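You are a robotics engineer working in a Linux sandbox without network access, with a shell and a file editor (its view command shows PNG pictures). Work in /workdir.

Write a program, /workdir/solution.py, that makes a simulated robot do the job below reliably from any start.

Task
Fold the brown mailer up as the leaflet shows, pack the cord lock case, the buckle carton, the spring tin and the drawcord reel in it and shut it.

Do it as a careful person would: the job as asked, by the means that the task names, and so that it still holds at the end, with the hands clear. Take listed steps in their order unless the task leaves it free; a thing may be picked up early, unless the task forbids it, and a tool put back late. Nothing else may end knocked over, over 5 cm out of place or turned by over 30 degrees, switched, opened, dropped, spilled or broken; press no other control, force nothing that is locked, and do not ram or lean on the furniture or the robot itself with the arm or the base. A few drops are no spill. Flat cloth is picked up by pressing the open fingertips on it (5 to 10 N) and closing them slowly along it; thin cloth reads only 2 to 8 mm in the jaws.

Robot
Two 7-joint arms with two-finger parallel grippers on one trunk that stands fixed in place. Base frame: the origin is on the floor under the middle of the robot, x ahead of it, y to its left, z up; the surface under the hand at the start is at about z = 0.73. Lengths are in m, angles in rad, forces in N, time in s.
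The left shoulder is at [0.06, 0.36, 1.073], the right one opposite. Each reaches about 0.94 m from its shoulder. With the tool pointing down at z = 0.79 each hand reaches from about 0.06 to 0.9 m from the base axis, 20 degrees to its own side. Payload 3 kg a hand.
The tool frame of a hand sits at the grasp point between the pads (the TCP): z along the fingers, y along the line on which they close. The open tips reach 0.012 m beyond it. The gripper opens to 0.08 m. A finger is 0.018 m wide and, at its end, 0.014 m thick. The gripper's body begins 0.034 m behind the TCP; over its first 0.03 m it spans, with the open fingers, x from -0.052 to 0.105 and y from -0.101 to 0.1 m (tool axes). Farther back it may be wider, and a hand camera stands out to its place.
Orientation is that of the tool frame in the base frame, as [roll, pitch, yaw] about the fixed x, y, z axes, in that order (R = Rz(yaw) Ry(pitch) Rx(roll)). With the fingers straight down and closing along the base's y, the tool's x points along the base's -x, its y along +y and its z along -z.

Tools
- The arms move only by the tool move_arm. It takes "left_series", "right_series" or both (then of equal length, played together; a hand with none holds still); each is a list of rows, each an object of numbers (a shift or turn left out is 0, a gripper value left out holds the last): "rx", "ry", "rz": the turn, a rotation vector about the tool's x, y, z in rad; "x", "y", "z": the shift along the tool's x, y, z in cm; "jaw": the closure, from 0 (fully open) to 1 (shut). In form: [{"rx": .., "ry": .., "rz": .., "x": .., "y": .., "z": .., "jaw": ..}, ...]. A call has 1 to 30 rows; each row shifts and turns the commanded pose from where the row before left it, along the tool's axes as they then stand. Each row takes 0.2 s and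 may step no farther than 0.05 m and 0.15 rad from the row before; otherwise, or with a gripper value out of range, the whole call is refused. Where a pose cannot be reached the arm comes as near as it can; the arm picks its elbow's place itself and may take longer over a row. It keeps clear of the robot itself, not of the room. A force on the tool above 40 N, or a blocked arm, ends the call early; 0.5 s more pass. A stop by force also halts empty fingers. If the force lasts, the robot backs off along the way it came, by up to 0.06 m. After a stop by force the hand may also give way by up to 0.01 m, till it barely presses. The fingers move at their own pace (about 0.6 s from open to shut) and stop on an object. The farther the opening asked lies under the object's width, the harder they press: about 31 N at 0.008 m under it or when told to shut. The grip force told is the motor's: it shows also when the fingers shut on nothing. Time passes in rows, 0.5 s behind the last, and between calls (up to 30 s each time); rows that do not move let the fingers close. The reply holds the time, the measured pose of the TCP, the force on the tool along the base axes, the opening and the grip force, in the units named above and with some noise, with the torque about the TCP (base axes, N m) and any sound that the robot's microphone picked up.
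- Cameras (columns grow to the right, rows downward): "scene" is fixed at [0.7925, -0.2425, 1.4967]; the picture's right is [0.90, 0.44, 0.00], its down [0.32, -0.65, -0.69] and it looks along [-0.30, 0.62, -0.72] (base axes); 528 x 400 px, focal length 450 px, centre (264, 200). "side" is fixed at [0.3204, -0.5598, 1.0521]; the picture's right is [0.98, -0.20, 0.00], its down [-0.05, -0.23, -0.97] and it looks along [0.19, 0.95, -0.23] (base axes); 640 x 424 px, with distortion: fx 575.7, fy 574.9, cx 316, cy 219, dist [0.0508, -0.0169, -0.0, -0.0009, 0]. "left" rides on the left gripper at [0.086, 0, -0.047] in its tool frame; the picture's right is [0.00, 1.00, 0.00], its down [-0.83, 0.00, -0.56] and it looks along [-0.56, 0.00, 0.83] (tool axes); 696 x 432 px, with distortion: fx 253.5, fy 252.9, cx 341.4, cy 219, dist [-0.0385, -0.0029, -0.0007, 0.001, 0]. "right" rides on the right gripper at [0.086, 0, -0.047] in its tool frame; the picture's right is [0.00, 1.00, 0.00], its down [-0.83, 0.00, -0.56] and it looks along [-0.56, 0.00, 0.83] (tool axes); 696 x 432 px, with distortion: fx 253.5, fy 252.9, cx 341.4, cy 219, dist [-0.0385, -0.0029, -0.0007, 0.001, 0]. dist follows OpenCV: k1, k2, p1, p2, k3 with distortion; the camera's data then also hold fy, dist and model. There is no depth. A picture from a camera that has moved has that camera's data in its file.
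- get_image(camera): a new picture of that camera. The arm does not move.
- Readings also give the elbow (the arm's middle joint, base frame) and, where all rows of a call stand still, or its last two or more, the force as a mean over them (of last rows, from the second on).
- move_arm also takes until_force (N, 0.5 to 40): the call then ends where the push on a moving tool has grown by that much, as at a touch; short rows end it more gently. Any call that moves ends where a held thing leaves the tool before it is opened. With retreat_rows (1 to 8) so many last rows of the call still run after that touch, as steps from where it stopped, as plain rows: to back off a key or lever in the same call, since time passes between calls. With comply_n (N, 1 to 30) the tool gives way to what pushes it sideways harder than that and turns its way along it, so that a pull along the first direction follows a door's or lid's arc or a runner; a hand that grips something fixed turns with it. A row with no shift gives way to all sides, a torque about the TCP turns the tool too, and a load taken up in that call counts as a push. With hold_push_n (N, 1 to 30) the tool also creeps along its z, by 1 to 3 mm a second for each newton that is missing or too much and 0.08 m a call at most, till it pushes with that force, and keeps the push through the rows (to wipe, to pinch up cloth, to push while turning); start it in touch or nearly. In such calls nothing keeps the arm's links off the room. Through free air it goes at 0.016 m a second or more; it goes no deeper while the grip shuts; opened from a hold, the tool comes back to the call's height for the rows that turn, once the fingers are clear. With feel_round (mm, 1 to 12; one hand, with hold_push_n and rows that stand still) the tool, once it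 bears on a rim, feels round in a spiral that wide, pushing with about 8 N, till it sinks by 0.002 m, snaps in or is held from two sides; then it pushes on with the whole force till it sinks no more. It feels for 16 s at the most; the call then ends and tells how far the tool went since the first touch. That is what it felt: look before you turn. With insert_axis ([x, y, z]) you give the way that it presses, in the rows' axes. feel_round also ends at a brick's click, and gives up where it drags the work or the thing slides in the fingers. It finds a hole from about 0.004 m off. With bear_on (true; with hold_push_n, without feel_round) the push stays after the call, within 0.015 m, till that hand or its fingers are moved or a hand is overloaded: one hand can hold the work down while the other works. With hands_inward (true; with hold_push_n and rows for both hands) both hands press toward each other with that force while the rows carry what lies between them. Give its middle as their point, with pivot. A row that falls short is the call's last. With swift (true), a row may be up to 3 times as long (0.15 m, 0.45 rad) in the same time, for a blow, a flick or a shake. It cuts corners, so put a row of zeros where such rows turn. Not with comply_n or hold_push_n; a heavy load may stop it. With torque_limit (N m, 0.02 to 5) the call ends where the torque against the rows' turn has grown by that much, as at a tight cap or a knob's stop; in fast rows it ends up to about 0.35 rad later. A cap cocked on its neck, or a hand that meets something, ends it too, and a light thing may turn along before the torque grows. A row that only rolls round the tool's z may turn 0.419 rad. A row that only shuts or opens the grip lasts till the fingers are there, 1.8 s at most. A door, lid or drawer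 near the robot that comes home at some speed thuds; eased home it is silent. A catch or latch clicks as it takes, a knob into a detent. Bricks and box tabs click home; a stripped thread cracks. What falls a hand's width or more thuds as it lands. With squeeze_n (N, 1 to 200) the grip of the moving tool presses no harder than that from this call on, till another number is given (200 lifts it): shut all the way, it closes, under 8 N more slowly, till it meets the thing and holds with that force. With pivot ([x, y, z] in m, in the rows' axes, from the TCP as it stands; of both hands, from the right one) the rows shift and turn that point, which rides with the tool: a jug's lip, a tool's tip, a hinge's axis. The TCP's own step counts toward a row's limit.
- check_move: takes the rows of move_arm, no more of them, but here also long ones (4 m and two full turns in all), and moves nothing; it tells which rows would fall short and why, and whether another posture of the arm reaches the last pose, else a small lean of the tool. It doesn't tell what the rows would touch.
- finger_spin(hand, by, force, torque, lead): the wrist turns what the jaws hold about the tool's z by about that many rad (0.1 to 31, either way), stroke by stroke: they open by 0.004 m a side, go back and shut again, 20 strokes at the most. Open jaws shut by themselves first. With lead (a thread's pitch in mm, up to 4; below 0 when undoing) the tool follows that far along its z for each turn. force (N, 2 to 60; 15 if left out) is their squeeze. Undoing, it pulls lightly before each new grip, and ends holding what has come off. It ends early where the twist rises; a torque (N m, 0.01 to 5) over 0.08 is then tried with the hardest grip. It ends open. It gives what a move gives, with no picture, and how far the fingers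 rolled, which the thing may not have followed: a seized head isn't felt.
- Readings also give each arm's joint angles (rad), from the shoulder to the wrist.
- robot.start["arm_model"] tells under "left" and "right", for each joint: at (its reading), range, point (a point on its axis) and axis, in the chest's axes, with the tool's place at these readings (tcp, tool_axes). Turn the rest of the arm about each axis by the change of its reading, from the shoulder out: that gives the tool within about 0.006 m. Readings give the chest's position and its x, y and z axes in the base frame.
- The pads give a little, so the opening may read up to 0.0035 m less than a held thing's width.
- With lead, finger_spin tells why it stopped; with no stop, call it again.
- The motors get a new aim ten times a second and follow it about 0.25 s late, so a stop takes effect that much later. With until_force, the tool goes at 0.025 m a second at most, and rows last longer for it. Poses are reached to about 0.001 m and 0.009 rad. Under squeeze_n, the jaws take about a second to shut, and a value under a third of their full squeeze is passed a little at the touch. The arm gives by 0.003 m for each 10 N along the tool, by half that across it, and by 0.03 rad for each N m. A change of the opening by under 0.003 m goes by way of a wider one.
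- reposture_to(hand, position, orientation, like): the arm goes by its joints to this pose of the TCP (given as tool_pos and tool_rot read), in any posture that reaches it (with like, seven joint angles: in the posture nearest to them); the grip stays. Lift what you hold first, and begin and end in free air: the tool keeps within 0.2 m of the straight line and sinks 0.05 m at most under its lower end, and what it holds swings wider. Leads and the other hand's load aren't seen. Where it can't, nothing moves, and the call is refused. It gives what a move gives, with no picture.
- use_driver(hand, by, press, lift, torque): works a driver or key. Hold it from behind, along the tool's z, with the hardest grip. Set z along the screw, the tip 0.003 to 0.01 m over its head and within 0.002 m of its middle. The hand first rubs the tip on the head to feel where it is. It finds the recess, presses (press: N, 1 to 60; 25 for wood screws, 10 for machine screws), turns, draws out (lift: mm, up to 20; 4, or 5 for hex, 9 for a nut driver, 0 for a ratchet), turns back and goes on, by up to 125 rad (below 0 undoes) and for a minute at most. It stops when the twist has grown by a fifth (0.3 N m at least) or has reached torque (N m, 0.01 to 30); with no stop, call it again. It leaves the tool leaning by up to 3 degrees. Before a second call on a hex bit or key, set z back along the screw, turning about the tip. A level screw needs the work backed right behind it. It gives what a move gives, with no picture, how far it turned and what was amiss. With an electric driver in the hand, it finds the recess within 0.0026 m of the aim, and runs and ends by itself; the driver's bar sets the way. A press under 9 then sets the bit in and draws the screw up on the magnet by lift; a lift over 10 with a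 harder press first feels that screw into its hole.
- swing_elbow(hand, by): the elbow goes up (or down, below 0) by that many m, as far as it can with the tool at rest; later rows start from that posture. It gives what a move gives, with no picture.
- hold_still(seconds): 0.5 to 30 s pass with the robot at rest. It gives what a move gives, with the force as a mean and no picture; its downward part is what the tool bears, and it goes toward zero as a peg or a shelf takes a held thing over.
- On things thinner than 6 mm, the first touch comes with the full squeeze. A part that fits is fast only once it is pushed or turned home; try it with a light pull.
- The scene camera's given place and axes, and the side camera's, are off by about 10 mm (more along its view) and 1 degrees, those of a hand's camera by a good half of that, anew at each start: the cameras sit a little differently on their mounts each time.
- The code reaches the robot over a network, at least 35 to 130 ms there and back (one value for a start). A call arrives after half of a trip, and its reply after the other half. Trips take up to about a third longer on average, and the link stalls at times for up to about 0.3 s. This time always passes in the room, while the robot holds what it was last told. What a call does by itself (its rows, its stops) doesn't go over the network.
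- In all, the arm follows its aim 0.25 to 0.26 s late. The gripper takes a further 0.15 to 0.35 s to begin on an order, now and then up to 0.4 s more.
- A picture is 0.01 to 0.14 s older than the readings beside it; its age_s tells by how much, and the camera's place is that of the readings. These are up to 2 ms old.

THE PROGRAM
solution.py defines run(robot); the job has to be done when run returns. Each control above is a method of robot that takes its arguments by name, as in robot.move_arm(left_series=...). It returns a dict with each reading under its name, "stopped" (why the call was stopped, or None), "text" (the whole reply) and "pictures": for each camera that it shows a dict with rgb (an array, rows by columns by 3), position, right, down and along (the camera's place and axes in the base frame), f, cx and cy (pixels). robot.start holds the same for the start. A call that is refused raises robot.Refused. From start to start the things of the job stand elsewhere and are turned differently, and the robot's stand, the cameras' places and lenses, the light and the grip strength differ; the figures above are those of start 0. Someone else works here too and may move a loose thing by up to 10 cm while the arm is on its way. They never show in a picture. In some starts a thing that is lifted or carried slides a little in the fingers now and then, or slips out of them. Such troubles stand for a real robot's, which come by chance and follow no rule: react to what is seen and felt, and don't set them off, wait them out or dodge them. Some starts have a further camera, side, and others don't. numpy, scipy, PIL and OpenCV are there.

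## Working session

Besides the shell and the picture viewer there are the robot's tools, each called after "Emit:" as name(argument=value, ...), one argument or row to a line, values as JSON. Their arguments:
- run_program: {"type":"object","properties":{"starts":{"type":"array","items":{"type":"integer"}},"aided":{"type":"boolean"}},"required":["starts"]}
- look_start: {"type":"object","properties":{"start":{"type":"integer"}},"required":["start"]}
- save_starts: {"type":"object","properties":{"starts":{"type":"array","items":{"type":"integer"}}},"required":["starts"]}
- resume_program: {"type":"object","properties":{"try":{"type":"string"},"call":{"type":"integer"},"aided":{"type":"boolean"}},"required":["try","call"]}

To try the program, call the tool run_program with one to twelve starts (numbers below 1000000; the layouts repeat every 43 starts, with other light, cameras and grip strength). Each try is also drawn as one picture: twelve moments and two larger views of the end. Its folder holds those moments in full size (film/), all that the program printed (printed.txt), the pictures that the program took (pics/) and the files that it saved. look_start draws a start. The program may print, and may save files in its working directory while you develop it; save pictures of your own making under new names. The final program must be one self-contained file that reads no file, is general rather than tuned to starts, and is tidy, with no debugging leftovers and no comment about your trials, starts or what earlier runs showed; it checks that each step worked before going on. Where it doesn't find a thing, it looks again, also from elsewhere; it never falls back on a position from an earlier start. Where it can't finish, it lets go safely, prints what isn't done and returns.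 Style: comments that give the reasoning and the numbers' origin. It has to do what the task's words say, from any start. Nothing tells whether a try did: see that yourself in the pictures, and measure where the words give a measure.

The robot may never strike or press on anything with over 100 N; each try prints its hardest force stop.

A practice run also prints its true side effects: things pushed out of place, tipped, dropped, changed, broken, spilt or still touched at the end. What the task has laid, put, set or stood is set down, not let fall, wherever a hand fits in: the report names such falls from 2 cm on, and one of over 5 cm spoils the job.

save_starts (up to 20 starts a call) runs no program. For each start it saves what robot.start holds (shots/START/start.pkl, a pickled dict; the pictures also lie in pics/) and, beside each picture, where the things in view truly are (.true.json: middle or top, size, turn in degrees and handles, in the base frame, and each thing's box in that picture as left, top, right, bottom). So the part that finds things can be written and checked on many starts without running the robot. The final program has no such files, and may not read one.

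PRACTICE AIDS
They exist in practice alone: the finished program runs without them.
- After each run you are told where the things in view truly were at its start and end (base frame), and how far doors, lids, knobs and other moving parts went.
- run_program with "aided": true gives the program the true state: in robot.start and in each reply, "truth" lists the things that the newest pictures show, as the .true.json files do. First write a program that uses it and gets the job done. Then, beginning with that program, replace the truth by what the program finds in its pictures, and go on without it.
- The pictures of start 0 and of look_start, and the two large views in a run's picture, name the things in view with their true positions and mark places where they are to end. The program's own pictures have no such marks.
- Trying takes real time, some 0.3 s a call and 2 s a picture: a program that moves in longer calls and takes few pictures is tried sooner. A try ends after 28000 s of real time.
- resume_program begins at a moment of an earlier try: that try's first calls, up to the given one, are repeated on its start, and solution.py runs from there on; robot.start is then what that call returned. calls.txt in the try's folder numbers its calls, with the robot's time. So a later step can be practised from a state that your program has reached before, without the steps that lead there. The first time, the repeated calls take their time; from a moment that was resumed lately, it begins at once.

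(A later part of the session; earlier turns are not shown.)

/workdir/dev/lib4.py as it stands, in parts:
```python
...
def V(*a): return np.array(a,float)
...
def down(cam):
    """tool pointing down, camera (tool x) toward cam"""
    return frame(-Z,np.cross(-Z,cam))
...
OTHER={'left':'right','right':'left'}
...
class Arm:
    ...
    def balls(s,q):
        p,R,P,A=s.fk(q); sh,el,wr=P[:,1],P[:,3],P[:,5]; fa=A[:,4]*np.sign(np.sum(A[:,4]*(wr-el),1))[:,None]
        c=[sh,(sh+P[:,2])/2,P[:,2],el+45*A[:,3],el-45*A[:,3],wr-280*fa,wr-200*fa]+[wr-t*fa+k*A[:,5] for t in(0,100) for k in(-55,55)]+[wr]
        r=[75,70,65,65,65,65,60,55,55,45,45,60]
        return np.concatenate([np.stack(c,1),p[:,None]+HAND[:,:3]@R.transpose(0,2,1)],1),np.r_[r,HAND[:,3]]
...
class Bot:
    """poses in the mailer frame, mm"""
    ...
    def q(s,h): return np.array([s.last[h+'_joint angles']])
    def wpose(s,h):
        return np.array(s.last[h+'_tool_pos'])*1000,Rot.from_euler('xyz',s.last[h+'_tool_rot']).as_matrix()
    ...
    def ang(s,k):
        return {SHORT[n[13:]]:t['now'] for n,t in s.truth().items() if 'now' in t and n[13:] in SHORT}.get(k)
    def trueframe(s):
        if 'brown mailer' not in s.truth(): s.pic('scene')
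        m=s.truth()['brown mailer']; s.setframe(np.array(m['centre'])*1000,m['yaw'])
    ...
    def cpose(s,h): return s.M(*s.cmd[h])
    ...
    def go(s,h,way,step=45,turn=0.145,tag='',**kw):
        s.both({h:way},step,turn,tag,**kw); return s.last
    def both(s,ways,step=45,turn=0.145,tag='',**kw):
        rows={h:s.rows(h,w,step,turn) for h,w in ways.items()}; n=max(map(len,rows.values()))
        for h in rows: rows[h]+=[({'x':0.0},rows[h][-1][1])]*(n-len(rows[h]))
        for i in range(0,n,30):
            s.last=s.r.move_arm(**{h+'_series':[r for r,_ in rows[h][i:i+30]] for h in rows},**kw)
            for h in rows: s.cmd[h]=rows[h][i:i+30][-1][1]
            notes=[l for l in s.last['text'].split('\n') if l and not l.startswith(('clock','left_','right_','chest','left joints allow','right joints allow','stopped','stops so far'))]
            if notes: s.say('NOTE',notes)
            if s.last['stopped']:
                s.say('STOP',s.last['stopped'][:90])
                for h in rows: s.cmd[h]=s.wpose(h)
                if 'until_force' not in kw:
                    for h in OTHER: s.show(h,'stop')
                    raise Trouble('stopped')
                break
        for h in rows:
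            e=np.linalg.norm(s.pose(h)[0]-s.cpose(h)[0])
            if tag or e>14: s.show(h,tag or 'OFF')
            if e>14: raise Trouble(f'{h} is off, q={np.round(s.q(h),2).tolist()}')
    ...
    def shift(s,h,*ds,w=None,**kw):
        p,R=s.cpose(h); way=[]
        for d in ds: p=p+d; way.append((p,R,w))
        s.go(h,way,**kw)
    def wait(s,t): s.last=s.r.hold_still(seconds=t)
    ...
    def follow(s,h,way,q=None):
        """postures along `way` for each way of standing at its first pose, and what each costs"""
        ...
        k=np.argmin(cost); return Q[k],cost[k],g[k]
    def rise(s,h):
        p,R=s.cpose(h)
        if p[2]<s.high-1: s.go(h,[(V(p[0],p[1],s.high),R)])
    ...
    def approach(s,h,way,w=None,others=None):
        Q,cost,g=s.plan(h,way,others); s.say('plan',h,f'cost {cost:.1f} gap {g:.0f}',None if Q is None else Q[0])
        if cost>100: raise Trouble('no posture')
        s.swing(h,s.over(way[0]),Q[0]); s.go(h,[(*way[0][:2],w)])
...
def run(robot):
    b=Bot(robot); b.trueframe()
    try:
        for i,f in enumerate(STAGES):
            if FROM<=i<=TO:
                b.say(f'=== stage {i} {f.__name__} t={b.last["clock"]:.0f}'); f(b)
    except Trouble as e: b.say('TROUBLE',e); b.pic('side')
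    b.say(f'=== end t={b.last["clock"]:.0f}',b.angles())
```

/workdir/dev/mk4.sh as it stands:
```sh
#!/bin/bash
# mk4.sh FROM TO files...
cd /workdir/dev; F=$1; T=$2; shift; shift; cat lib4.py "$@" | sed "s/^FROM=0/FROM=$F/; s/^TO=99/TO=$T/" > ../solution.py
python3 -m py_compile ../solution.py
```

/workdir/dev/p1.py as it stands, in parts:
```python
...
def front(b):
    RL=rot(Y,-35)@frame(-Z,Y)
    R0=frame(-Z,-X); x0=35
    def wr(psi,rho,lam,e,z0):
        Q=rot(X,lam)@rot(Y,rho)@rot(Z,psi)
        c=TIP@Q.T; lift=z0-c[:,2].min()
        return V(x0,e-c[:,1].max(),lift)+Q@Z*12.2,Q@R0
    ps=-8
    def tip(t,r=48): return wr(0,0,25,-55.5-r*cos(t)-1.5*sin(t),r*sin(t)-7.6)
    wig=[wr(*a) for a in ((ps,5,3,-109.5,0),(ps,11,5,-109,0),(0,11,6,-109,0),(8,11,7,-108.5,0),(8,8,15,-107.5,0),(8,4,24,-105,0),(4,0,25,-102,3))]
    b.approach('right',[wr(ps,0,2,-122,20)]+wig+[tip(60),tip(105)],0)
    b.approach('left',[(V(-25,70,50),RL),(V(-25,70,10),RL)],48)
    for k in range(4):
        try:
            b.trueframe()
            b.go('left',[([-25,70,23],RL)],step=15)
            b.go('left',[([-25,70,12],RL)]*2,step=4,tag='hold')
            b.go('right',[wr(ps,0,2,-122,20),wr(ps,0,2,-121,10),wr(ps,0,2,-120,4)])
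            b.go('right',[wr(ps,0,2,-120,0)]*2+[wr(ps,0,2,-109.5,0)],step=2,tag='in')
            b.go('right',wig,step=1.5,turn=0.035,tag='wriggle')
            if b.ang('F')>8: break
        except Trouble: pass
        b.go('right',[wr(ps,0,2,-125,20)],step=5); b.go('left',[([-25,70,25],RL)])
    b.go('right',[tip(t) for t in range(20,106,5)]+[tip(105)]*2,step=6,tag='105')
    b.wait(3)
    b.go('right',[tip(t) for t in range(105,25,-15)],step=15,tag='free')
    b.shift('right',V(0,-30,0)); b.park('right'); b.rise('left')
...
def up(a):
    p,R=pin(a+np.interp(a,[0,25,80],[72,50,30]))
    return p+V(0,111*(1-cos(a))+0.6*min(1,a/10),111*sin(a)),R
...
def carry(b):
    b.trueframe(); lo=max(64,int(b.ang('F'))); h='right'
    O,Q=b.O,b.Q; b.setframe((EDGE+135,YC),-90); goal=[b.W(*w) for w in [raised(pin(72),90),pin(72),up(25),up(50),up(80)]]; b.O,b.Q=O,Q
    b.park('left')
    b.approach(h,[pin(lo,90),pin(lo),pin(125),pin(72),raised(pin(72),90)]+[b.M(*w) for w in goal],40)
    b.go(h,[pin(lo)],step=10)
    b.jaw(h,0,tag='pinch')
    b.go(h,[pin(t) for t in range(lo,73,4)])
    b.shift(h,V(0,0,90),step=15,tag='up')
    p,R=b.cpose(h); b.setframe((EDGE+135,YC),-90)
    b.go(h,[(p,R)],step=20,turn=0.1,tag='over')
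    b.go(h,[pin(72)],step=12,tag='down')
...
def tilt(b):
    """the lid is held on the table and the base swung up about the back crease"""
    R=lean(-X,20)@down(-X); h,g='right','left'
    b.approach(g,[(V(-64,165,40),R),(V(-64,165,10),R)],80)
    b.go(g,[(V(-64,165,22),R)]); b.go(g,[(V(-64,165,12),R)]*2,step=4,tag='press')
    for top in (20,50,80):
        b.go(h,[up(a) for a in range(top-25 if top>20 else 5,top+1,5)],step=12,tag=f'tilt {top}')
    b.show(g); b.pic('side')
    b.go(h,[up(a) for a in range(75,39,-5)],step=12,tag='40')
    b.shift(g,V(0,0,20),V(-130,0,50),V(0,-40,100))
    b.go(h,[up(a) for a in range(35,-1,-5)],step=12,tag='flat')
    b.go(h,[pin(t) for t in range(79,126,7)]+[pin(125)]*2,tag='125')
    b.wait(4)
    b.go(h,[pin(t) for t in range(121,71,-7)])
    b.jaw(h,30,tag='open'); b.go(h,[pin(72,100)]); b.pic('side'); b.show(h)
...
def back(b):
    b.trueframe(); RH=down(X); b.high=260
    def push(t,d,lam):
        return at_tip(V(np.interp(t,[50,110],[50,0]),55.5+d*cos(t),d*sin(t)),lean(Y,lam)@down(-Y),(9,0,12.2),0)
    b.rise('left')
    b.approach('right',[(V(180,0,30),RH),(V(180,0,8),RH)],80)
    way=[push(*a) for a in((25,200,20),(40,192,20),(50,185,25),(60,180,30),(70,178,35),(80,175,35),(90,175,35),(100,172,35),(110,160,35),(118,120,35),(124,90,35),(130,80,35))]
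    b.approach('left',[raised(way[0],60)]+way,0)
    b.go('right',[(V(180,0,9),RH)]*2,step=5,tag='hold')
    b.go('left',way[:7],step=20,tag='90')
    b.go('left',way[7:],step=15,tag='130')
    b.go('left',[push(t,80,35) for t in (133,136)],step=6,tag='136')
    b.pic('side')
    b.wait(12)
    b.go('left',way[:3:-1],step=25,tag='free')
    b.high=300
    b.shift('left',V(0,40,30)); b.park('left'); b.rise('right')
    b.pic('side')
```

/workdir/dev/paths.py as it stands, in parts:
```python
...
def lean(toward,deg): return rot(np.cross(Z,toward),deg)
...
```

```bash
cd /workdir; head -c 2600 runs/031_start0/printed.txt; cd dev; for f in e1 e2 e3 e4 e5 e6; do echo "--- $f"; cat $f.py | cut -c1-200; done
```

```text
[0] === stage 0 front t=0
[0] plan right cost 0.9 gap 254 [ 1.1  0.1 -0.2  2.4  0.   0.6  0.6]
[2] plan left cost 3.5 gap 45 [ 1.9  0.5 -1.4  2.4  0.8  0.8 -1.3]
[6] hold l [-24  70  18] e [0.8 0.3 5.6] F [ 0.9 -3.6 16.5] T [-11   9   1] w 48.0 |  M(0,0,1) y-64 t0
[8] in r [  34 -124   13] e [-0.5 -2.9  0.7] F [-0.6 -6.6  3.5] T [-4  5  9] w 0.0 |  M(-1,0,1) y-64 t0
[10] wriggle r [  37 -121   17] e [ 2.5 -4.6 -1.5] F [ 3.3 -9.9 -0.4] T [-7  0 -8] w 0.0 | B=1 F=6 M(-0,4,2) y-62 t1
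[14] hold l [-24  70  18] e [0.5 0.  6.2] F [-2.1 -2.4 15.5] T [-4  3 -1] w 48.2 |  M(0,0,1) y-63 t0
[16] in r [  35 -124   13] e [ 0.1 -3.1  0. ] F [ 1.5 -7.8  5.2] T [-13  -7   0] w 0.0 |  M(0,0,1) y-63 t0
[18] wriggle r [  37 -121   17] e [ 2.2 -4.8 -1.3] F [ 3.6 -8.9 -0.9] T [-10  -4 -11] w 0.0 | B=1 F=5 M(1,4,2) y-61 t1
[22] hold l [-25  70  18] e [-0.4  0.3  5.9] F [-0.3  0.5 17. ] T [-6  4 -5] w 48.0 | F=1 M(0,0,1) y-61 t0
[24] STOP stopped in row 6 (right hand): the force on the tool passed its limit at 40 N (the reading
[24] stop l [-26  70  18] e [-0.8  0.4  6.3] F [-1.3 -0.2  1.8] T [ 0 -1 -3] w 48.0 | F=1 M(-0,-1,1) y-61 t0
[24] stop r [  35 -130   13] e [0. 0. 0.] F [-0.3  0.4  0.9] T [ 3 -1  1] w 4.5 | F=1 M(-0,-1,1) y-61 t0
[28] hold l [-26  71  18] e [-0.7  0.5  6.1] F [0.1 0.6 1.3] T [-1 -2  2] w 48.0 | F=1 M(0,0,1) y-61 t0
[30] in r [  36 -122   12] e [ 0.8 -1.7 -0.1] F [ 0.5 -2.9  2.1] T [-3 -5 -1] w 0.0 |  M(1,2,2) y-61 t0
[32] wriggle r [  36 -117   18] e [ 0.5 -0.9 -0.7] F [-0.1 -0.5 -0.6] T [-2  5  2] w 0.0 |  M(1,4,1) y-61 t0
[35] 105 r [ 36 -59  53] e [ 1.  -1.  -0.7] F [-0.3  0.3  0.4] T [ 0  0 -3] w 0.0 |  M(1,4,1) y-61 t0
[37] free r [  36 -112   30] e [ 1.2 -0.7 -1.1] F [0.  1.1 0.6] T [1 2 1] w 0.0 |  M(1,4,1) y-61 t0
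[41] === stage 1 carry t=83
[42] plan right cost 0.8 gap 161 [ 1.1  0.2 -0.2  2.3  0.1  0.7 -1.3]
[46] pinch r [ 56 -77  44] e [ 0.9 -0.8 -0.6] F [-0.8  0.9  0.1] T [ 2 -1  0] w 0.0 |  M(0,0,1) y-61 t0
[48] up r [ 56 -70 137] e [ 0.9  0.2 -0.5] F [ 0.2 -0.1  0.6] T [ 0  1 -3] w 0.0 |  M(0,0,1) y-61 t0
[49] over r [ 56 -70 137] e [ 0.6  0.  -0.1] F [ 0.5 -1.1  0.3] T [-1  0  1] w 0.0 |  M(-5,18,1) y-61 t0
[50] down r [ 55 -70  48] e [0.4 0.  0.4] F [-0.3 -0.1 -1. ] T [ 2 -1  1] w 0.0 |  M(-5,18,1) y-61 t0
[50] === stage 2 tilt t=100
[50] plan left cost 0.5 gap 104 [ 0.5  0.3 -0.2  2.1  0.1  0.7 -1.3]
[54] press l [-64 166  17] e [-0.1  0.8  5.4] F [-0.9 -2.  13.9] T [-14   7  -4] w 80.2 |  M(-5,18,2) y-61 t0
[55] tilt 20 r [ 56 -61  86] e [ 0.7 -0.2  0.1] F [-0.5 -0.4  0.3] T [ 0 -1  0] w 0.0 |  M(-5,18,2) y-61 t0
[56] tilt 50 r [ 55 ---- e1
import time
def run(robot):
    b=Bot(robot)
    CAM=np.array([0.086,0,-0.047]); 
    def campose(pos,along,right):
        C=frame(along,right)  # z along, y right
        T=frame([-0.563,0,0.8265],[0,1,0])
        R=C@T.T
        return np.array(pos)-R@CAM,R
    def show(t,h='right'):
        print(t,b.last[h+'_tool_pos'],b.last[h+'_tool_rot'],b.last[h+'_ft_force'],b.last['clock'])
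    b.go('right',[([0.45,-0.05,1.0],DOWN)]); show('a')
    b.last=robot.hold_still(seconds=0.5); show('hold')
    b.last=robot.hold_still(seconds=1); show('hold')
    for i in range(3):
        b.last=robot.move_arm(right_series=[dict(y=4),dict(y=4)]); show('y+8')
    b.last=robot.hold_still(seconds=1); show('hold')
    for i in range(3):
        b.last=robot.move_arm(right_series=[dict(y=-4),dict(y=-4),{}]); show('y-8')
    b.last=robot.hold_still(seconds=1); show('hold')
    for i in range(4):
        b.last=robot.move_arm(right_series=[dict(z=0.05)]); show('z.5mm')
    # look at the right hand with the left camera
    P=np.array([0.45,0.05,0.95])
    b.go('right',[(P,DOWN),(P,DOWN)])
    R=frame([0,-1,-0.15],[1,0,0])
    r=robot.check_move(left_series=b.rows(b.pose('left'),[campose(P+[0,0.2,0.02],[0,-1,0],[1,0,0])],1,3)); print(r['text'], r.keys())
    b.go('left',[campose([0.45,0.45,1.0],[0,-1,-1],[1,0,0]),campose(P+[0,0.22,0.02],[0,-1,0],[1,0,0])])
    b.pic('left'); show('p1'); print(b.last['text'])
    R=rot([0,0,1],-90)@DOWN
    b.go('right',[(P,R),(P,R)]); b.pic('left'); show('p2')
    b.go('left',[campose(P+[0,0.15,0.0],[0,-1,0],[1,0,0])]);b.pic('left')
    b.go('right',[(P,R,1),(P,R),(P,R),(P,R),(P,R)]); b.pic('left'); show('p3');b.pic('right'); b.pic('side')
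    R=rot([0,0,1],90)@DOWN
    b.go('left',[campose(P+[0,0.25,0.02],[0,-1,0],[1,0,0])])
    b.go('right',[(P,DOWN),(P,R),(P,R)]); b.pic('left'); show('p4')
--- e2
def run(robot):
    b=Bot(robot); b.setframe([0.448,0.131],-64)
    RL=rot(Y,-30)@frame(-Z,Y)   # camera toward -x
    RR=frame(-Z,-X)
    b.cmd['left']=b.W([-10,0,10],RL); b.cmd['right']=b.W([238,0,18],RR)
    b.go('right',[([232,0,11.3],RR)],step=2,quiet=1)
    def P(th):
        a=np.radians(th); R=rot(Y,max(0,th-20)*0.8)@RR
        e=np.array([93.4,0,1.5])
        for L,k in ((57.9,1),(6.8,2),(55-2.5,3)): e=e+L*np.array([np.cos(k*a),0,np.sin(k*a)])
        e+=1.5*np.array([np.sin(3*a),0,-np.cos(3*a)])
        return (e-[0,0,0.9]-R@[0,13,12],R)
    b.go('right',[P(0)]*3,step=2,tag='edge')
    l=0
    for th in [6,12,16,20,25,30,35,40]:
        b.go('right',[P(t/2) for t in range(2*l+1,2*th+1)]+[P(th)]*3,step=5,tag=f'up{th}'); l=th
    b.pic('side')
    b.go('right',[(P(t)[0]+[(40-t)*1.0,0,-(40-t)*0.5],P(t)[1]) for t in range(40,19,-2)],step=10,tag='back')
    p,R=b.cpose('right')
    b.go('right',[(p+[30,0,0],R),(p+[30,0,50],R)],step=10,tag='free'); b.wait(2); b.show('right');b.wait(10); b.show('right')
    b.pic('side')
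--- e3
def run(robot):
    b=Bot(robot)
    b.setframe([0.448,0.131],-64)
    RL=rot(X,-20)@frame(-Z,X)
    b.cmd['left']=b.W([0,45,11],RL)
    RR=frame(-Z,-X); RT=rot(X,15)@RR
    b.cmd['right']=b.W([60,-140,200],RR)
    b.go('left',[([0,45,25],RL),([0,22,25],RL)],step=10,quiet=1)
    b.go('left',[([0,22,9],RL)]*3,step=3,tag='press')
    def F(): return b.truth()['brown mailer front wall']['now']
    def P(th,r=57.5,pre=4,dz=0):
        a=np.radians(th); r-=pre
        return ([30,-55.5-r*np.cos(a)-9,12.0+r*np.sin(a)+dz],RR)
    b.go('right',[([30,-130,35],RR)],quiet=1)
    b.go('right',[([30,-130,16],RR)],step=5,quiet=1)
    b.go('right',[P(0,pre=-4)],step=2,quiet=1)
    b.go('right',[P(0)]*3,step=2,tag='edge')
    l=0
    for th in [2,4,6,9,12,16,20,25,30,40]:
        b.go('right',[P(t) for t in range(l+1,th+1)],step=5,tag=f'up{th}'); l=th
    print(b.last['text'])
--- e4
def run(robot):
    b=Bot(robot); b.setframe([0.48,0.10],-90)
    def probe(name,RR,x1=-60,z=120,y=0):
        rows=b.rows('right',[([300,y,z],RR)],1000,3)
        s=b.cmd['right']; b.cmd['right']=rows[-1][1]
        r2=b.rows('right',[([200,y,z],RR)],1000,3); b.cmd['right']=r2[-1][1]
        r3=b.rows('right',[([x1,y,z],RR)],10,3); b.cmd['right']=s
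        r=robot.check_move(right_series=[a for a,_ in rows+r2+r3])
        print(name,r['text'][:330])
    RL0=frame(-Z,Y); RR0=frame(-Z,-Y)
    b.go('right',[([300,0,250],frame(-Z,-X)),([300,0,200],RR0)])
    b.go('left',[([-200,0,250],RL0),([0,0,120],RL0)])
    print('row n is x=200-10(n-2)')
    for tl in [0,20,40]:
        b.go('left',[([0,0,120],rot(Y,-tl)@RL0)],quiet=1)
        for tr in [0,20,40]:
            probe(f'L{tl} R{tr}',rot(Y,tr)@RR0)
        probe(f'L{tl} R0 crosswise',frame(-Z,-X))
--- e5
def run(robot):
    b=Bot(robot); b.trueframe()
    R0=frame(-Z,Y)
    b.go('right',[([300,-60,250],frame(-Z,-X),1)],quiet=1)
    b.go('left',[([-60,0,250],R0,0),([0,0,60],R0)],quiet=1)
    b.go('left',[([0,0,22],R0)],step=10,quiet=1)
    b.go('left',[([0,0,12],R0)]*3,step=3,tag='press')
    b.setframe([0.369,0.13],-90)
    b.go('left',[([0,0,12],R0)]*2,step=6,turn=0.04,tag='drag')
    b.go('left',[([0,0,50],R0)],step=10,tag='up')
    b.trueframe()
    RL=rot(Y,-12)@rot(X,-12)@frame(-Z,X)
    b.go('left',[([-40,25,80],RL,1),([-40,25,40],RL)],quiet=1)
    b.go('left',[([-40,25,25],RL)],step=8,quiet=1)
    b.go('left',[([-40,25,13],RL)]*3,step=3,tag='press')
    RT=rot(X,35)@frame(-Z,-X)
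    def Q(th,r=45):
        a=np.radians(th)
        return (np.array([55,-55.5-r*np.cos(a)-1.5*np.sin(a),1.5+r*np.sin(a)-1.5*np.cos(a)])-RT@[-9,0,12],RT)
    b.go('right',[([100,-150,100],RT),(Q(0)[0]+[0,-25,20],RT)],quiet=1)
    b.go('right',[(Q(0)[0]+[0,-25,-12],RT)],step=8,quiet=1)
    b.go('right',[(Q(0)[0]+[0,0,-15],RT)],step=8,tag='under')
    b.pic('side')
    lo=0
    for th in [30,60,90,110,130]:
        b.go('right',[Q(t) for t in range(lo,th+1,5)]+[Q(th)]*3,step=8,tag=f'push{th}')
        lo=max(-10,th-55)
        b.go('right',[Q(t) for t in range(th,lo-1,-5)],step=15,tag='free'); b.wait(2); b.show('right','2s')
        if th==110:
            b.wait(15); b.show('right','17s')
            b.go('right',[Q(t) for t in range(lo,th+1,5)]+[Q(th)]*3,step=8,tag=f'push{th}'); b.wait(10)
            b.go('right',[Q(t) for t in range(th,lo-1,-5)],step=15,tag='free after 10s'); b.wait(2); b.show('right','2s')
    b.pic('side')
--- e6
def run(robot):
    b=Bot(robot); b.trueframe()
    R0=frame(-Z,-Y)
    if b.cmd['left'][1][:,1]@(b.Q@R0)[:,1]<0: R0=frame(-Z,Y)
    b.go('right',[([300,-60,250],frame(-Z,-X),0)])
    x0=35; yp=-21.5
    def lever(phi,w,press):
        # pivot = back bottom edge of the inner finger
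        R=rot(X,-phi)@R0; u=rot(X,-phi)@-Y; up=rot(X,-phi)@Z
        return V(x0,yp,3-press)+u*(w/2+13.5)+up*12.2,R
    b.go('left',[(V(x0,-80,200),R0,80),(lever(-1.5,80,-30)[0],R0)])
    b.go('left',[lever(-1.5,80,-6)],step=10)
    b.go('left',[lever(-1.5,80,0)]*2,step=2,tag='touch')
    b.go('left',[lever(-1.5,80,11)]*3,step=2,tag='press')
    b.jaw('left',0,squeeze_n=9,tag='squeeze')
    w=b.last['left_width']*1000
    yp-= (80-w)/2
    for phi in (1,3,5,8,11,14,20,26,32,36):
        w=b.last['left_width']*1000
        b.go('left',[lever(phi,w,12)],turn=0.02,tag=f'phi{phi}')
        if b.last['stopped']: break
    b.pic('side')
    b.jaw('left',80,tag='open')
    p,R=b.cpose('left'); b.go('left',[(p+[0,0,40],R)],step=8,tag='up')
```

```bash
cd /workdir/dev; python3 - <<'EOF'
s=open('lib4.py').read()
s=s.replace("""                for h in rows: s.cmd[h]=s.wpose(h)
                if 'until_force' not in kw:""","""                for h in (rows if 'until_force' in kw else OTHER): s.cmd[h]=s.wpose(h)
                if 'until_force' not in kw:""")
s=s.replace("    def rise(s,h):","""    def swept(s,h,way):
        return s.arm[h].balls(s.follow(h,[s.cpose(h)]+way,s.q(h))[0][0])
    def rise(s,h):""")
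open('lib4.py','w').write(s)
s=open('p1.py').read()
i=s.index("    b.approach('left',[(V(-25,70,50),RL)"); j=s.index("    b.wait(3)\n    b.go('right',[tip(t) for t in range(105")
s=s[:i]+'''    b.approach('left',[(V(-25,66,50),RL),(V(-25,66,10),RL)],58,b.swept('right',[wr(ps,0,2,-122,20),tip(30),tip(105)]))
    for k in range(4):
        try:
            b.trueframe()
            b.go('left',[([-25,66,23],RL)],step=15)
            b.go('left',[([-25,66,11],RL)]*2,step=4,tag='hold')
            b.go('right',[wr(ps,0,2,-122,20),wr(ps,0,2,-121,10),wr(ps,0,2,-120,4)])
            b.go('right',[wr(ps,0,2,-120,0)]*2+[wr(ps,0,2,-109.5,0)],step=2,tag='in')
            b.go('right',wig,step=1.5,turn=0.035,tag='wriggle')
            b.go('right',[tip(t) for t in range(20,106,5)]+[tip(105)]*2,step=6,tag='105')
            if b.ang('F')>80: break
        except Trouble: pass
        b.shift('right',V(0,-5,5)); b.go('right',[wr(ps,0,2,-125,20)],step=15); b.go('left',[([-25,66,25],RL)])
'''+s[j:]
s=s.replace("np.interp(a,[0,25,80],[72,50,30])","np.interp(a,[0,25,65],[72,50,30])").replace("up(50),up(80)]]","up(50),up(65)]]")
s=s.replace("R=lean(-X,20)@down(-X); h,g=","R=lean(-X,25)@down(-X); h,g=").replace("(V(-64,165,10),R)],80)","(V(-64,165,10),R)],70,b.swept(h,[up(25),up(50),up(65)]))")
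s=s.replace("""    for top in (20,50,80):
        b.go(h,[up(a) for a in range(top-25 if top>20 else 5,top+1,5)],step=12,tag=f'tilt {top}')""","""    b.go(h,[up(a) for a in range(5,66,5)],step=12,tag='tilt')""").replace("range(75,39,-5)],step=12,tag='40'","range(60,29,-5)],step=12,tag='30'").replace("range(35,-1,-5)","range(25,-1,-5)")
s=s.replace("((25,200,20),(40,192,20)","((18,225,20),(22,205,20),(30,200,20),(40,192,20)").replace("way[:7]","way[:9]").replace("way[7:]","way[9:]").replace("way[:3:-1]","way[:5:-1]")
open('p1.py','w').write(s)
EOF
./mk4.sh 0 3 paths.py p1.py p2.py; sed -i "s/now=60/now=90/" mock.py;  python3 mock.py 0 | cut -c1-170 | grep -E "plan|TROUBLE|least|differs"
```

```text
[0] plan right cost 0.9 gap 254 [ 1.1  0.1 -0.2  2.4  0.   0.6  0.6]
[2] plan left cost 6.2 gap 18 [ 1.9  0.5 -1.5  2.4  0.7  0.8 -1.3]
[18] plan right cost 0.7 gap 159 [ 0.7  0.2  0.1  2.2 -0.   0.7 -1.1]
Traceback (most recent call last):
  File "/workdir/dev/mock.py", line 41, in <module>
    m=Mock(int(sys.argv[1]),[float(x) for x in sys.argv[2:]]); t=time.time(); g['run'](m); print('least gap',m.ming,'cpu',time.time()-t)
                                                                              ~~~~~~~~^^^
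  File "<string>", line 206, in run
  File "<string>", line 292, in carry
  File "<string>", line 122, in go
  File "<string>", line 125, in both
IndexError: list index out of range
```

Emit:
run_program(
  starts=[0],
  aided=true,
)

```text
start 0: the program ran to its end; ended at 133 s after 59 calls; force stops 0; side effects: none; picture: runs/032_start0/film.png
truly, at the start (base frame, m): brown mailer middle [0.448, 0.131, 0.731], turned -64.0 degrees; cord lock case middle [0.448, 0.426, 0.741], turned 75.0 degrees; brown mailer inside top [0.451, 0.133, 0.733], turned -64.0 degrees; buckle carton middle [0.6, 0.409, 0.74], turned -19.0 degrees; spring tin middle [0.742, 0.546, 0.74], turned 11.0 degrees; drawcord reel middle [0.36, 0.527, 0.74], turned 147.0 degrees; brown mailer right outer wall middle [0.501, 0.021, 0.731], turned to -0.0 degrees (shut 90.0, open 0.0); brown mailer right wall top middle [0.515, -0.008, 0.731], turned to 0.0 degrees (shut 90.0, open 0.0); brown mailer right front ear middle [0.422, -0.008, 0.731], turned to -0.0 degrees (shut 90.0, open 0.0); brown mailer right back ear middle [0.572, 0.065, 0.731], turned to 0.0 degrees (shut 90.0, open 0.0); brown mailer right inner wall middle [0.529, -0.037, 0.731], turned to 0.0 degrees (shut 90.0, open 0.0); brown mailer front wall middle [0.372, 0.095, 0.731], turned to 0.0 degrees (shut 90.0, open 0.0); brown mailer back wall middle [0.524, 0.168, 0.731], turned to -0.0 degrees (shut 90.0, open 0.0); brown mailer right lid wing middle [0.644, 0.112, 0.731], turned to 0.0 degrees (shut 90.0, open 0.0); brown mailer lid middle [0.598, 0.204, 0.731], turned to -0.0 degrees (shut 90.0, open 0.0); liner ring middle [0.475, -0.165, 0.75], turned -90.0 degrees
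truly, at the end (base frame, m): brown mailer middle [0.434, 0.129, 0.731], turned -89.0 degrees; cord lock case middle [0.448, 0.426, 0.741], turned 75.0 degrees; brown mailer inside top [0.438, 0.129, 0.733], turned -89.0 degrees; buckle carton middle [0.6, 0.409, 0.74], turned -19.0 degrees; spring tin middle [0.742, 0.546, 0.74], turned 11.0 degrees; drawcord reel middle [0.36, 0.527, 0.74], turned 147.0 degrees; brown mailer right lid wing middle [0.514, 0.027, 0.842], turned to -3.6 degrees (shut 90.0, open 0.0); brown mailer tuck flap middle [0.524, 0.13, 0.919], turned to 1.1 degrees (shut 90.0, open 0.0); brown mailer lid middle [0.511, 0.13, 0.841], turned to 2.5 degrees (shut 90.0, open 0.0); brown mailer left lid wing middle [0.509, 0.233, 0.842], turned to 0.6 degrees (shut 90.0, open 0.0); brown mailer right back ear middle [0.497, 0.015, 0.758], turned to -0.6 degrees (shut 90.0, open 0.0); brown mailer right front ear middle [0.371, 0.014, 0.758], turned to -0.0 degrees (shut 90.0, open 0.0); brown mailer right inner wall middle [0.436, -0.058, 0.733], turned to 1.0 degrees (shut 90.0, open 0.0); brown mailer right wall top middle [0.436, -0.026, 0.732], turned to 0.6 degrees (shut 90.0, open 0.0); liner ring middle [0.475, -0.165, 0.75], turned -90.0 degrees; brown mailer right outer wall middle [0.435, 0.006, 0.732], turned to 0.1 degrees (shut 90.0, open 0.0)
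truly, parts that move: brown mailer right outer wall turns from 90 (shut) to 0 (open) degrees: -0 at the start, -2.5 to 0.2 on the way, 0.1 at the end; brown mailer right wall top turns from 90 (shut) to 0 (open) degrees: 0 at the start, -0.4 to 0.7 on the way, 0.6 at the end; brown mailer right front ear turns from 90 (shut) to 0 (open) degrees: -0 at the start, -0 to -0 on the way, -0 at the end; brown mailer right back ear turns from 90 (shut) to 0 (open) degrees: 0 at the start, -0.6 to 0.1 on the way, -0.6 at the end; brown mailer right inner wall turns from 90 (shut) to 0 (open) degrees: 0 at the start, 0 to 1.2 on the way, 1 at the end; brown mailer front wall turns from 90 (shut) to 0 (open) degrees: 0 at the start, 0 to 125 on the way, 71.3 at the end; brown mailer back wall turns from 90 (shut) to 0 (open) degrees: -0 at the start, -0 to 134.6 on the way, 127.9 at the end; brown mailer right lid wing turns from 90 (shut) to 0 (open) degrees: 0 at the start, -17.2 to 0.1 on the way, -3.6 at the end
 -0.6] T [4 2 6] w 0.0 | F=54 M(-0,4,1) y-63 t0
[17] === stage 1 carry t=40
[18] plan right cost 0.8 gap 159 [ 1.3  0.2 -0.4  2.3  0.1  0.7 -1.2]
[22] pinch r [ 55 -76  46] e [0.1 0.2 1.6] F [-0.1 -0.2  4.1] T [12 24  9] w 2.8 | F=63 M(1,2,1) y-63 t0
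[24] up r [ 55 -71 137] e [-0.4 -0.7 -0.2] F [-0.6 -0.1 -0.8] T [ 2 -4 -3] w 2.8 | B=2 F=55 M(-0,-2,73) y-63 t17
[25] over r [ 56 -70 139] e [0.8 0.  1.7] F [ 0.5 -0.5 -0.2] T [ 2  0 -1] w 2.8 | B=2 F=54 M(1,-2,74) y-90 t18
[26] down r [ 56 -71  49] e [ 0.9 -1.   1.8] F [ 0.4 -0.2  5.9] T [16 -7 -5] w 2.8 | F=71 M(2,-0,2) y-90 t0
[26] === stage 2 tilt t=58
[26] plan left cost 8.8 gap 1 [-0.1  0.3  0.4  2.1 -0.2  0.7 -1.2]
[30] press l [-65 165  18] e [-0.8  0.   5.6] F [ 0.1 -3.1 11.7] T [-11   0  -3] w 70.0 | F=71 M(1,-0,1) y-90 t0
[31] tilt r [ 56  10 150] e [ 1.1 -3.   0.4] F [ 1.3 -5.3  2.8] T [-29  -2  19] w 3.0 | B=54 F=39 lW=1 L=4 M(2,32,53) y-89 t58
[31]  l [-66 168  18] e [-2.5  3.2  5.6] F [-1.8  5.5 10.7] T [-17   3   2] w 69.4 | B=54 F=39 lW=1 L=4 M(2,32,53) y-89 t58
[33] 30 r [ 56 -51 103] e [ 0.8 -0.2 -0.5] F [-2.4  1.  -1.6] T [ 8  0 28] w 2.9 | B=24 F=50 lW=1 L=3 M(1,10,29) y-90 t27
[35] flat r [ 56 -70  49] e [1.1 0.3 2.1] F [ 0.2 -1.3  5. ] T [  7 -16 -10] w 2.9 | B=20 F=72 lW=1 M(2,2,1) y-90 t0
[36] 125 r [ 55 -28  43] e [-0.3 -0.4  2.1] F [1.1 0.7 6.9] T [ 3 -6  5] w 2.8 | B=20 F=125 lW=1 M(1,-2,1) y-90 t0
[39] open r [ 56 -71  50] e [ 1.2 -0.5  2.7] F [ 0.2  0.4 -0.1] T [3 0 0] w 29.7 | B=19 F=72 lW=1 M(3,1,3) y-90 t2
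[41]  r [ 56 -86  95] e [ 0.6  0.3 -1.2] F [0.6 0.1 0.3] T [-3 -5 -3] w 29.7 | B=19 F=72 lW=1 M(3,1,2) y-90 t1
[41] === stage 3 back t=86
[42] plan right cost 0.2 gap 282 [ 0.7 -0.1  0.   2.4  0.   0.8 -0.9]
[45] plan left cost 0.8 gap 34 [ 0.5  0.6 -0.2  1.4  0.1  1.1  0.3]
[48] hold r [181   0  15] e [0.7 0.4 6.1] F [ 3.4 -3.6 15.6] T [ -9 -10  -1] w 79.7 | F=72 L=1 M(0,0,2) y-90 t0
[49] 90 l [ 16  70 179] e [-0.5  0.1 -0.9] F [-0.8  1.4 -1.2] T [ 2 -1 -3] w 0.0 | lW=1 L=10 rI=1 rO=-2 rP=1 T=2 M(-1,-5,2) y-89 t1
[50] 130 l [ 0 18 68] e [-0.5 -0.9  1.7] F [-0.1  1.2  4.3] T [-7 -4  0] w 0.0 | B=128 F=71 lW=1 L=4 rW=-16 M(-1,-5,1) y-89 t0
[51] 136 l [ 0 12 61] e [-0.1 -0.2  0.8] F [0.  1.9 4.5] T [-6 -2  0] w 0.0 | B=134 F=71 lW=1 L=3 rW=-17 M(-1,-5,2) y-89 t0
[54] free l [ 32 130 172] e [-1.3 -0.7  0.2] F [0.7 0.3 0.7] T [ 1 -2 -1] w 0.0 | B=128 F=71 L=4 rbe=-1 rI=1 rW=-3 rO=-2 rP=1 M(-1,-5,2) y-89 t1
[59] === end t=133 lW=1 L=2 rbe=-1 rI=1 rW=-4 rP=1 T=1 M(-2,-7,1) y-89 t0
```

View /workdir/runs/032_start0/film.png

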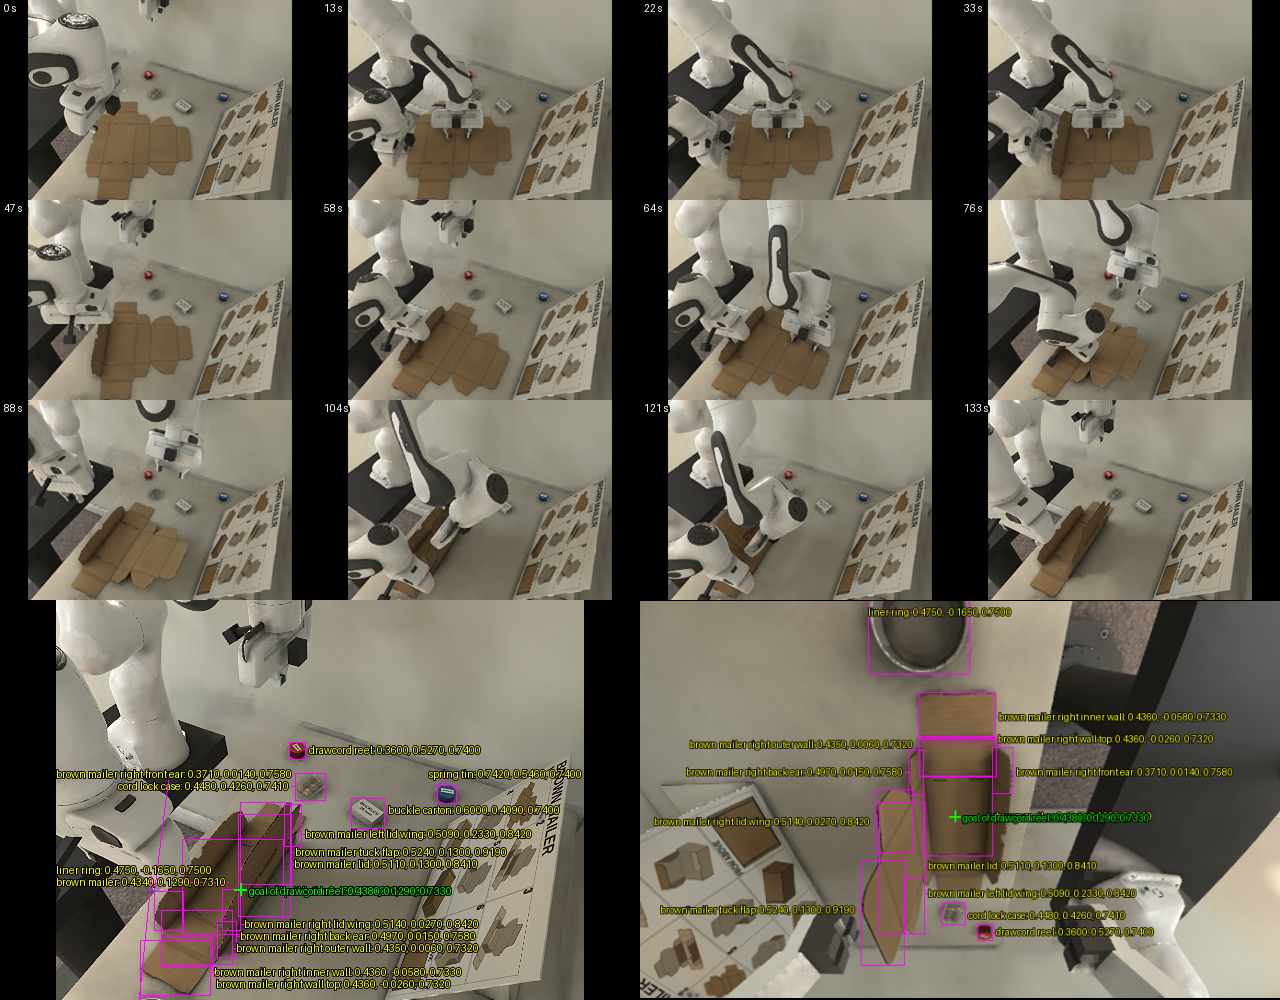

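```bash
cd /workdir; ls runs/032_start0/pics; head -c 900 runs/032_start0/printed.txt
```

```text
000_left.json
000_left.png
000_right.json
000_right.png
000_scene.json
000_scene.png
000_side.json
000_side.png
042_side.json
042_side.png
054_side.json
054_side.png
068_side.json
068_side.png
077_side.json
077_side.png
[0] === stage 0 front t=0
[0] plan right cost 0.9 gap 254 [ 1.1  0.1 -0.2  2.4  0.   0.6  0.6]
[2] plan left cost 6.2 gap 18 [ 1.9  0.5 -1.5  2.4  0.7  0.8 -1.3]
[6] hold l [-24  66  18] e [0.6 0.3 6.7] F [-0.1 -2.2 19.9] T [-6  8  1] w 57.8 |  M(0,0,1) y-64 t0
[8] in r [  35 -124   13] e [-0.  -2.8  0.4] F [-1.5 -5.5  1.3] T [-7  4  9] w 0.0 |  M(0,0,1) y-64 t0
[10] wriggle r [  37 -121   16] e [ 2.  -4.7 -1.7] F [ 0.7 -9.1 -2. ] T [-8  2 -8] w 0.0 | F=9 M(0,3,2) y-63 t0
[11] 105 r [ 36 -60  54] e [ 1.2 -1.8  0.5] F [-1.1 -2.5  1.3] T [0 4 3] w 0.0 | F=97 M(-0,4,1) y-63 t0
[13] free r [  36 -113   31] e [ 1.  -1.8  0. ] F [-0.6 -0.7 -0.6] T [4 2 6] w 0.0 | F=54 M(-0,4,1) y-63 t0
[17] === stage 1 carry t=40
[18] plan right cost 0.8 gap 159 [ 1.3  0.2 -0.4  2.3  0.1  0.7 -1.2]
[22] pinch r [ 55 -76  46] e [0.1 0.2 1.6] F [-0.1 -0.2  4.1] T [12 24  9] w 2.8 | F=63 M(1,2,1) y-63 t0
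[24] up 
```

```bash
cd /workdir/dev; python3 - <<'EOF'
s=open('lib4.py').read()
s=s.replace("""t={b.last["clock"]:.0f}'); f(b)""","""t={b.last["clock"]:.0f} real {time.time()-t0:.0f}'); f(b)""").replace("""=== end t={b.last["clock"]:.0f}'""","""=== end t={b.last["clock"]:.0f} real {time.time()-t0:.0f}'""").replace("    b=Bot(robot); b.trueframe()","    t0=time.time(); b=Bot(robot); b.trueframe()")
open('lib4.py','w').write(s)
s=open('p1.py').read()
s=s.replace("RH=down(X); b.high=260","RH=lean(X,18)@down(X); b.high=260").replace("[(V(180,0,9),RH)]*2","[(V(180,0,10.5),RH)]*2").replace("lo=max(64,int(b.ang('F')))","lo=min(70,max(64,int(b.ang('F'))))")
open('p1.py','w').write(s)
EOF
./mk4.sh 4 9 paths.py p1.py p2.py; python3 mock.py 0 0.434 0.13 -90 | cut -c1-170 | grep -E "plan|TROUBLE|least|differs"
```

```text
[0] plan right cost 1.1 gap 264 [ 0.8 -0.   0.2  2.2  0.   1.  -0.7]
[8] plan left cost 80.6 gap 33 [-2.1  0.5  2.3  2.5 -0.5  1.  -1.1]
[28] plan left cost 6.6 gap 242 [-0.5 -1.   0.9  2.7  0.8  1.3 -1.8]
[34] plan right cost 1.1 gap 45 [-0.6 -0.1  1.2  2.2  0.1  1.  -1. ]
[47] plan right cost 5.5 gap 11 [ 0.3 -0.3  0.3  2.5  0.1  0.9 -1.1]
[71] plan right cost 1.0 gap 159 [ 0.8 -0.   0.2  2.2  0.   1.  -0.7]
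[77] plan left cost 7.5 gap 11 [-0.4 -0.6  0.3  2.7  0.2  1.  -1.8]
least gap (np.float64(-3.7114058647517822), 65) cpu 4.007577657699585
```

Emit:
resume_program(
  try="runs/032_start0",
  call=59,
  aided=true,
)

```text
start 0: the program ran to its end; ended at 234 s after 52 calls; force stops 1, the hardest at 40 N; side effects: sample box front is still touched; picture: runs/033_start0/film.png
truly, at the start (base frame, m): brown mailer middle [0.448, 0.131, 0.731], turned -64.0 degrees; cord lock case middle [0.448, 0.426, 0.741], turned 75.0 degrees; brown mailer inside top [0.451, 0.133, 0.733], turned -64.0 degrees; buckle carton middle [0.6, 0.409, 0.74], turned -19.0 degrees; spring tin middle [0.742, 0.546, 0.74], turned 11.0 degrees; drawcord reel middle [0.36, 0.527, 0.74], turned 147.0 degrees; brown mailer right outer wall middle [0.501, 0.021, 0.731], turned to -0.0 degrees (shut 90.0, open 0.0); brown mailer right wall top middle [0.515, -0.008, 0.731], turned to 0.0 degrees (shut 90.0, open 0.0); brown mailer right front ear middle [0.422, -0.008, 0.731], turned to -0.0 degrees (shut 90.0, open 0.0); brown mailer right back ear middle [0.572, 0.065, 0.731], turned to 0.0 degrees (shut 90.0, open 0.0); brown mailer right inner wall middle [0.529, -0.037, 0.731], turned to 0.0 degrees (shut 90.0, open 0.0); brown mailer front wall middle [0.372, 0.095, 0.731], turned to 0.0 degrees (shut 90.0, open 0.0); brown mailer back wall middle [0.524, 0.168, 0.731], turned to -0.0 degrees (shut 90.0, open 0.0); brown mailer right lid wing middle [0.644, 0.112, 0.731], turned to 0.0 degrees (shut 90.0, open 0.0); brown mailer lid middle [0.598, 0.204, 0.731], turned to -0.0 degrees (shut 90.0, open 0.0); liner ring middle [0.475, -0.165, 0.75], turned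 -90.0 degrees
truly, at the end (base frame, m): brown mailer middle [0.491, 0.129, 0.746], turned -90.0 degrees; cord lock case middle [0.448, 0.426, 0.741], turned 75.0 degrees; brown mailer inside top [0.495, 0.129, 0.746], turned -90.0 degrees; buckle carton middle [0.6, 0.409, 0.74], turned -19.0 degrees; spring tin middle [0.742, 0.546, 0.74], turned 11.0 degrees; drawcord reel middle [0.36, 0.527, 0.74], turned 147.0 degrees; brown mailer left front ear middle [0.42, 0.241, 0.784], turned to -27.2 degrees (shut 90.0, open 0.0); brown mailer right inner wall middle [0.491, -0.057, 0.746], turned to 0.8 degrees (shut 90.0, open 0.0); brown mailer front wall middle [0.431, 0.13, 0.788], turned to 63.4 degrees (shut 90.0, open 0.0); liner ring middle [0.462, -0.181, 0.75], turned -78.0 degrees; brown mailer right wall top middle [0.49, -0.025, 0.746], turned to 0.4 degrees (shut 90.0, open 0.0); brown mailer left outer wall middle [0.491, 0.252, 0.746], turned to 0.4 degrees (shut 90.0, open 0.0); brown mailer right outer wall middle [0.49, 0.007, 0.746], turned to 0.1 degrees (shut 90.0, open 0.0); brown mailer left back ear middle [0.542, 0.227, 0.768], turned to 72.7 degrees (shut 90.0, open 0.0); brown mailer left wall top middle [0.491, 0.284, 0.746], turned to -0.0 degrees (shut 90.0, open 0.0); brown mailer right front ear middle [0.417, 0.02, 0.784], turned to -34.8 degrees (shut 90.0, open 0.0)
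truly, parts that move: brown mailer right outer wall turns from 90 (shut) to 0 (open) degrees: -0 at the start, -2.4 to 0.2 on the way, 0.1 at the end; brown mailer right wall top turns from 90 (shut) to 0 (open) degrees: 0 at the start, -0.5 to 0.7 on the way, 0.4 at the end; brown mailer right front ear turns from 90 (shut) to 0 (open) degrees: -0 at the start, -57.9 to -0 on the way, -34.8 at the end; brown mailer right back ear turns from 90 (shut) to 0 (open) degrees: 0 at the start, -0.9 to 142 on the way, 71.5 at the end; brown mailer right inner wall turns from 90 (shut) to 0 (open) degrees: 0 at the start, 0 to 1.2 on the way, 0.8 at the end; brown mailer front wall turns from 90 (shut) to 0 (open) degrees: 0 at the start, 0 to 124.8 on the way, 63.4 at the end; brown mailer back wall turns from 90 (shut) to 0 (open) degrees: -0 at the start, -0.1 to 134.9 on the way, 68.8 at the end; brown mailer right lid wing turns from 90 (shut) to 0 (open) degrees: 0 at the start, -20.3 to 0.1 on the way, -7.5 at the end
03] e [1.3 0.2 0.8] F [ 0.3  0.6 -0.4] T [-1  3  3] w 79.8 | B=72 F=89 lfe=-28 rbe=-1 M(1,4,1) y-90 t0
[20]  l [-195  -30  103] e [1.3 0.2 0.8] F [ 0.3  0.6 -0.4] T [-1  3  3] w 79.8 | B=72 F=89 lfe=-28 rbe=-1 M(1,4,1) y-90 t0
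[25] let go r [ 63 -56 112] e [-0.3 -0.2  0.9] F [-0.3  0.   0.6] T [0 2 1] w 50.2 | B=72 F=73 lfe=-28 rbe=-1 rI=1 rW=-8 M(1,2,2) y-90 t1
[27] === stage 5 ears_right t=184 real 129
[27] plan left cost 3.5 gap 232 [-0.7 -0.8  1.   2.6  0.8  1.2 -1.8]
[32] pinch l [-63 -55  52] e [-0.1  0.   0.3] F [-0.3  1.   0.8] T [ 6  7 -3] w 2.9 | B=72 F=90 lbe=73 lfe=-27 M(1,-0,2) y-90 t0
[33] press l [-63 -56  52] e [ 0.2 -0.2  4.5] F [ 0.3 -0.6 11.1] T [  3 -10  14] w 2.9 | B=72 F=90 lbe=73 lfe=-27 M(1,-0,2) y-90 t0
[33] plan right cost 0.8 gap 46 [-0.5  0.2  1.1  2.1 -0.2  1.  -0.9]
[37] be1 r [97  7 40] e [ 0.9  0.4 -0.2] F [ 2.  -0.1  0.2] T [-2  2  1] w 25.7 | F=90 lbe=73 lfe=-27 rbe=77 rI=1 rW=-8 M(0,0,1) y-90 t0
[38] be1 free r [191   6  99] e [-0.8 -0.5 -1. ] F [ 0.3 -0.5  0.5] T [-2 -1  6] w 39.9 | F=90 lbe=73 lfe=-27 rbe=37 rI=1 rW=-8 M(0,0,1) y-90 t0
[40] be2 r [113  24  42] e [ 1.1 -0.6  0.4] F [ 0.4 -0.2  0.2] T [-2  0  2] w 79.9 | F=90 lbe=73 lfe=-27 rbe=142 rI=1 rW=-8 M(0,0,1) y-90 t0
[42] be2 free r [193  29  44] e [ 0.1 -0.9  1.9] F [0.  0.2 0.3] T [ 2 -2  1] w 80.0 | F=90 lbe=73 lfe=-27 rbe=72 rI=1 M(0,0,2) y-90 t0
[44] fe r [119 -21  43] e [0.7 0.9 0.4] F [-0.2 -0.4 -0.5] T [-5 -3  1] w 79.7 | F=90 lbe=73 lfe=-27 rbe=72 rfe=-35 rI=1 M(-3,1,1) y-90 t0
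[45] fe free r [196 -30 104] e [-0.7  0.3  1.6] F [-0.7  1.1  0. ] T [-4  2  0] w 79.7 | F=90 lbe=73 lfe=-27 rfe=-35 rI=1 M(-3,1,1) y-90 t0
[46]  r [196 -30 104] e [-0.7  0.3  1.6] F [-0.7  1.1  0. ] T [-4  2  0] w 79.7 | F=90 lbe=73 lfe=-27 rfe=-35 rI=1 M(-3,1,1) y-90 t0
[46] === stage 6 side_right t=223 real 237
[46] plan right cost 5.0 gap 10 [ 0.8 -0.2 -0.3  2.4 -0.1  0.9 -1. ]
[50] lift l [-63 -66  77] e [ 0.2 -0.3 -1.1] F [-0.1 -1.  -0.1] T [-8 -1  0] w 2.9 | F=64 lbe=73 lfe=-27 rfe=-35 rI=1 M(-1,-2,16) y-90 t14
[51] STOP stopped in row 4 (right hand): the force on the tool passed its limit at 40 N (the reading
[51] stop l [-63 -66  77] e [0. 0. 0.] F [-0.2  0.7 -0.4] T [-2 -2  1] w 2.9 | F=63 lbe=73 lfe=-27 rfe=-35 rI=1 M(-0,-2,16) y-90 t14
[51] stop r [245 -29  22] e [0. 0. 0.] F [ 0.2 -0.3 -0.3] T [-2 -1 -1] w 13.5 | F=63 lbe=73 lfe=-27 rfe=-35 rI=1 M(-0,-2,16) y-90 t14
[51] TROUBLE stopped
[52] === end t=234 real 267 F=63 lbe=73 lfe=-27 rfe=-35 rI=1 M(-0,-2,16) y-90 t14
```

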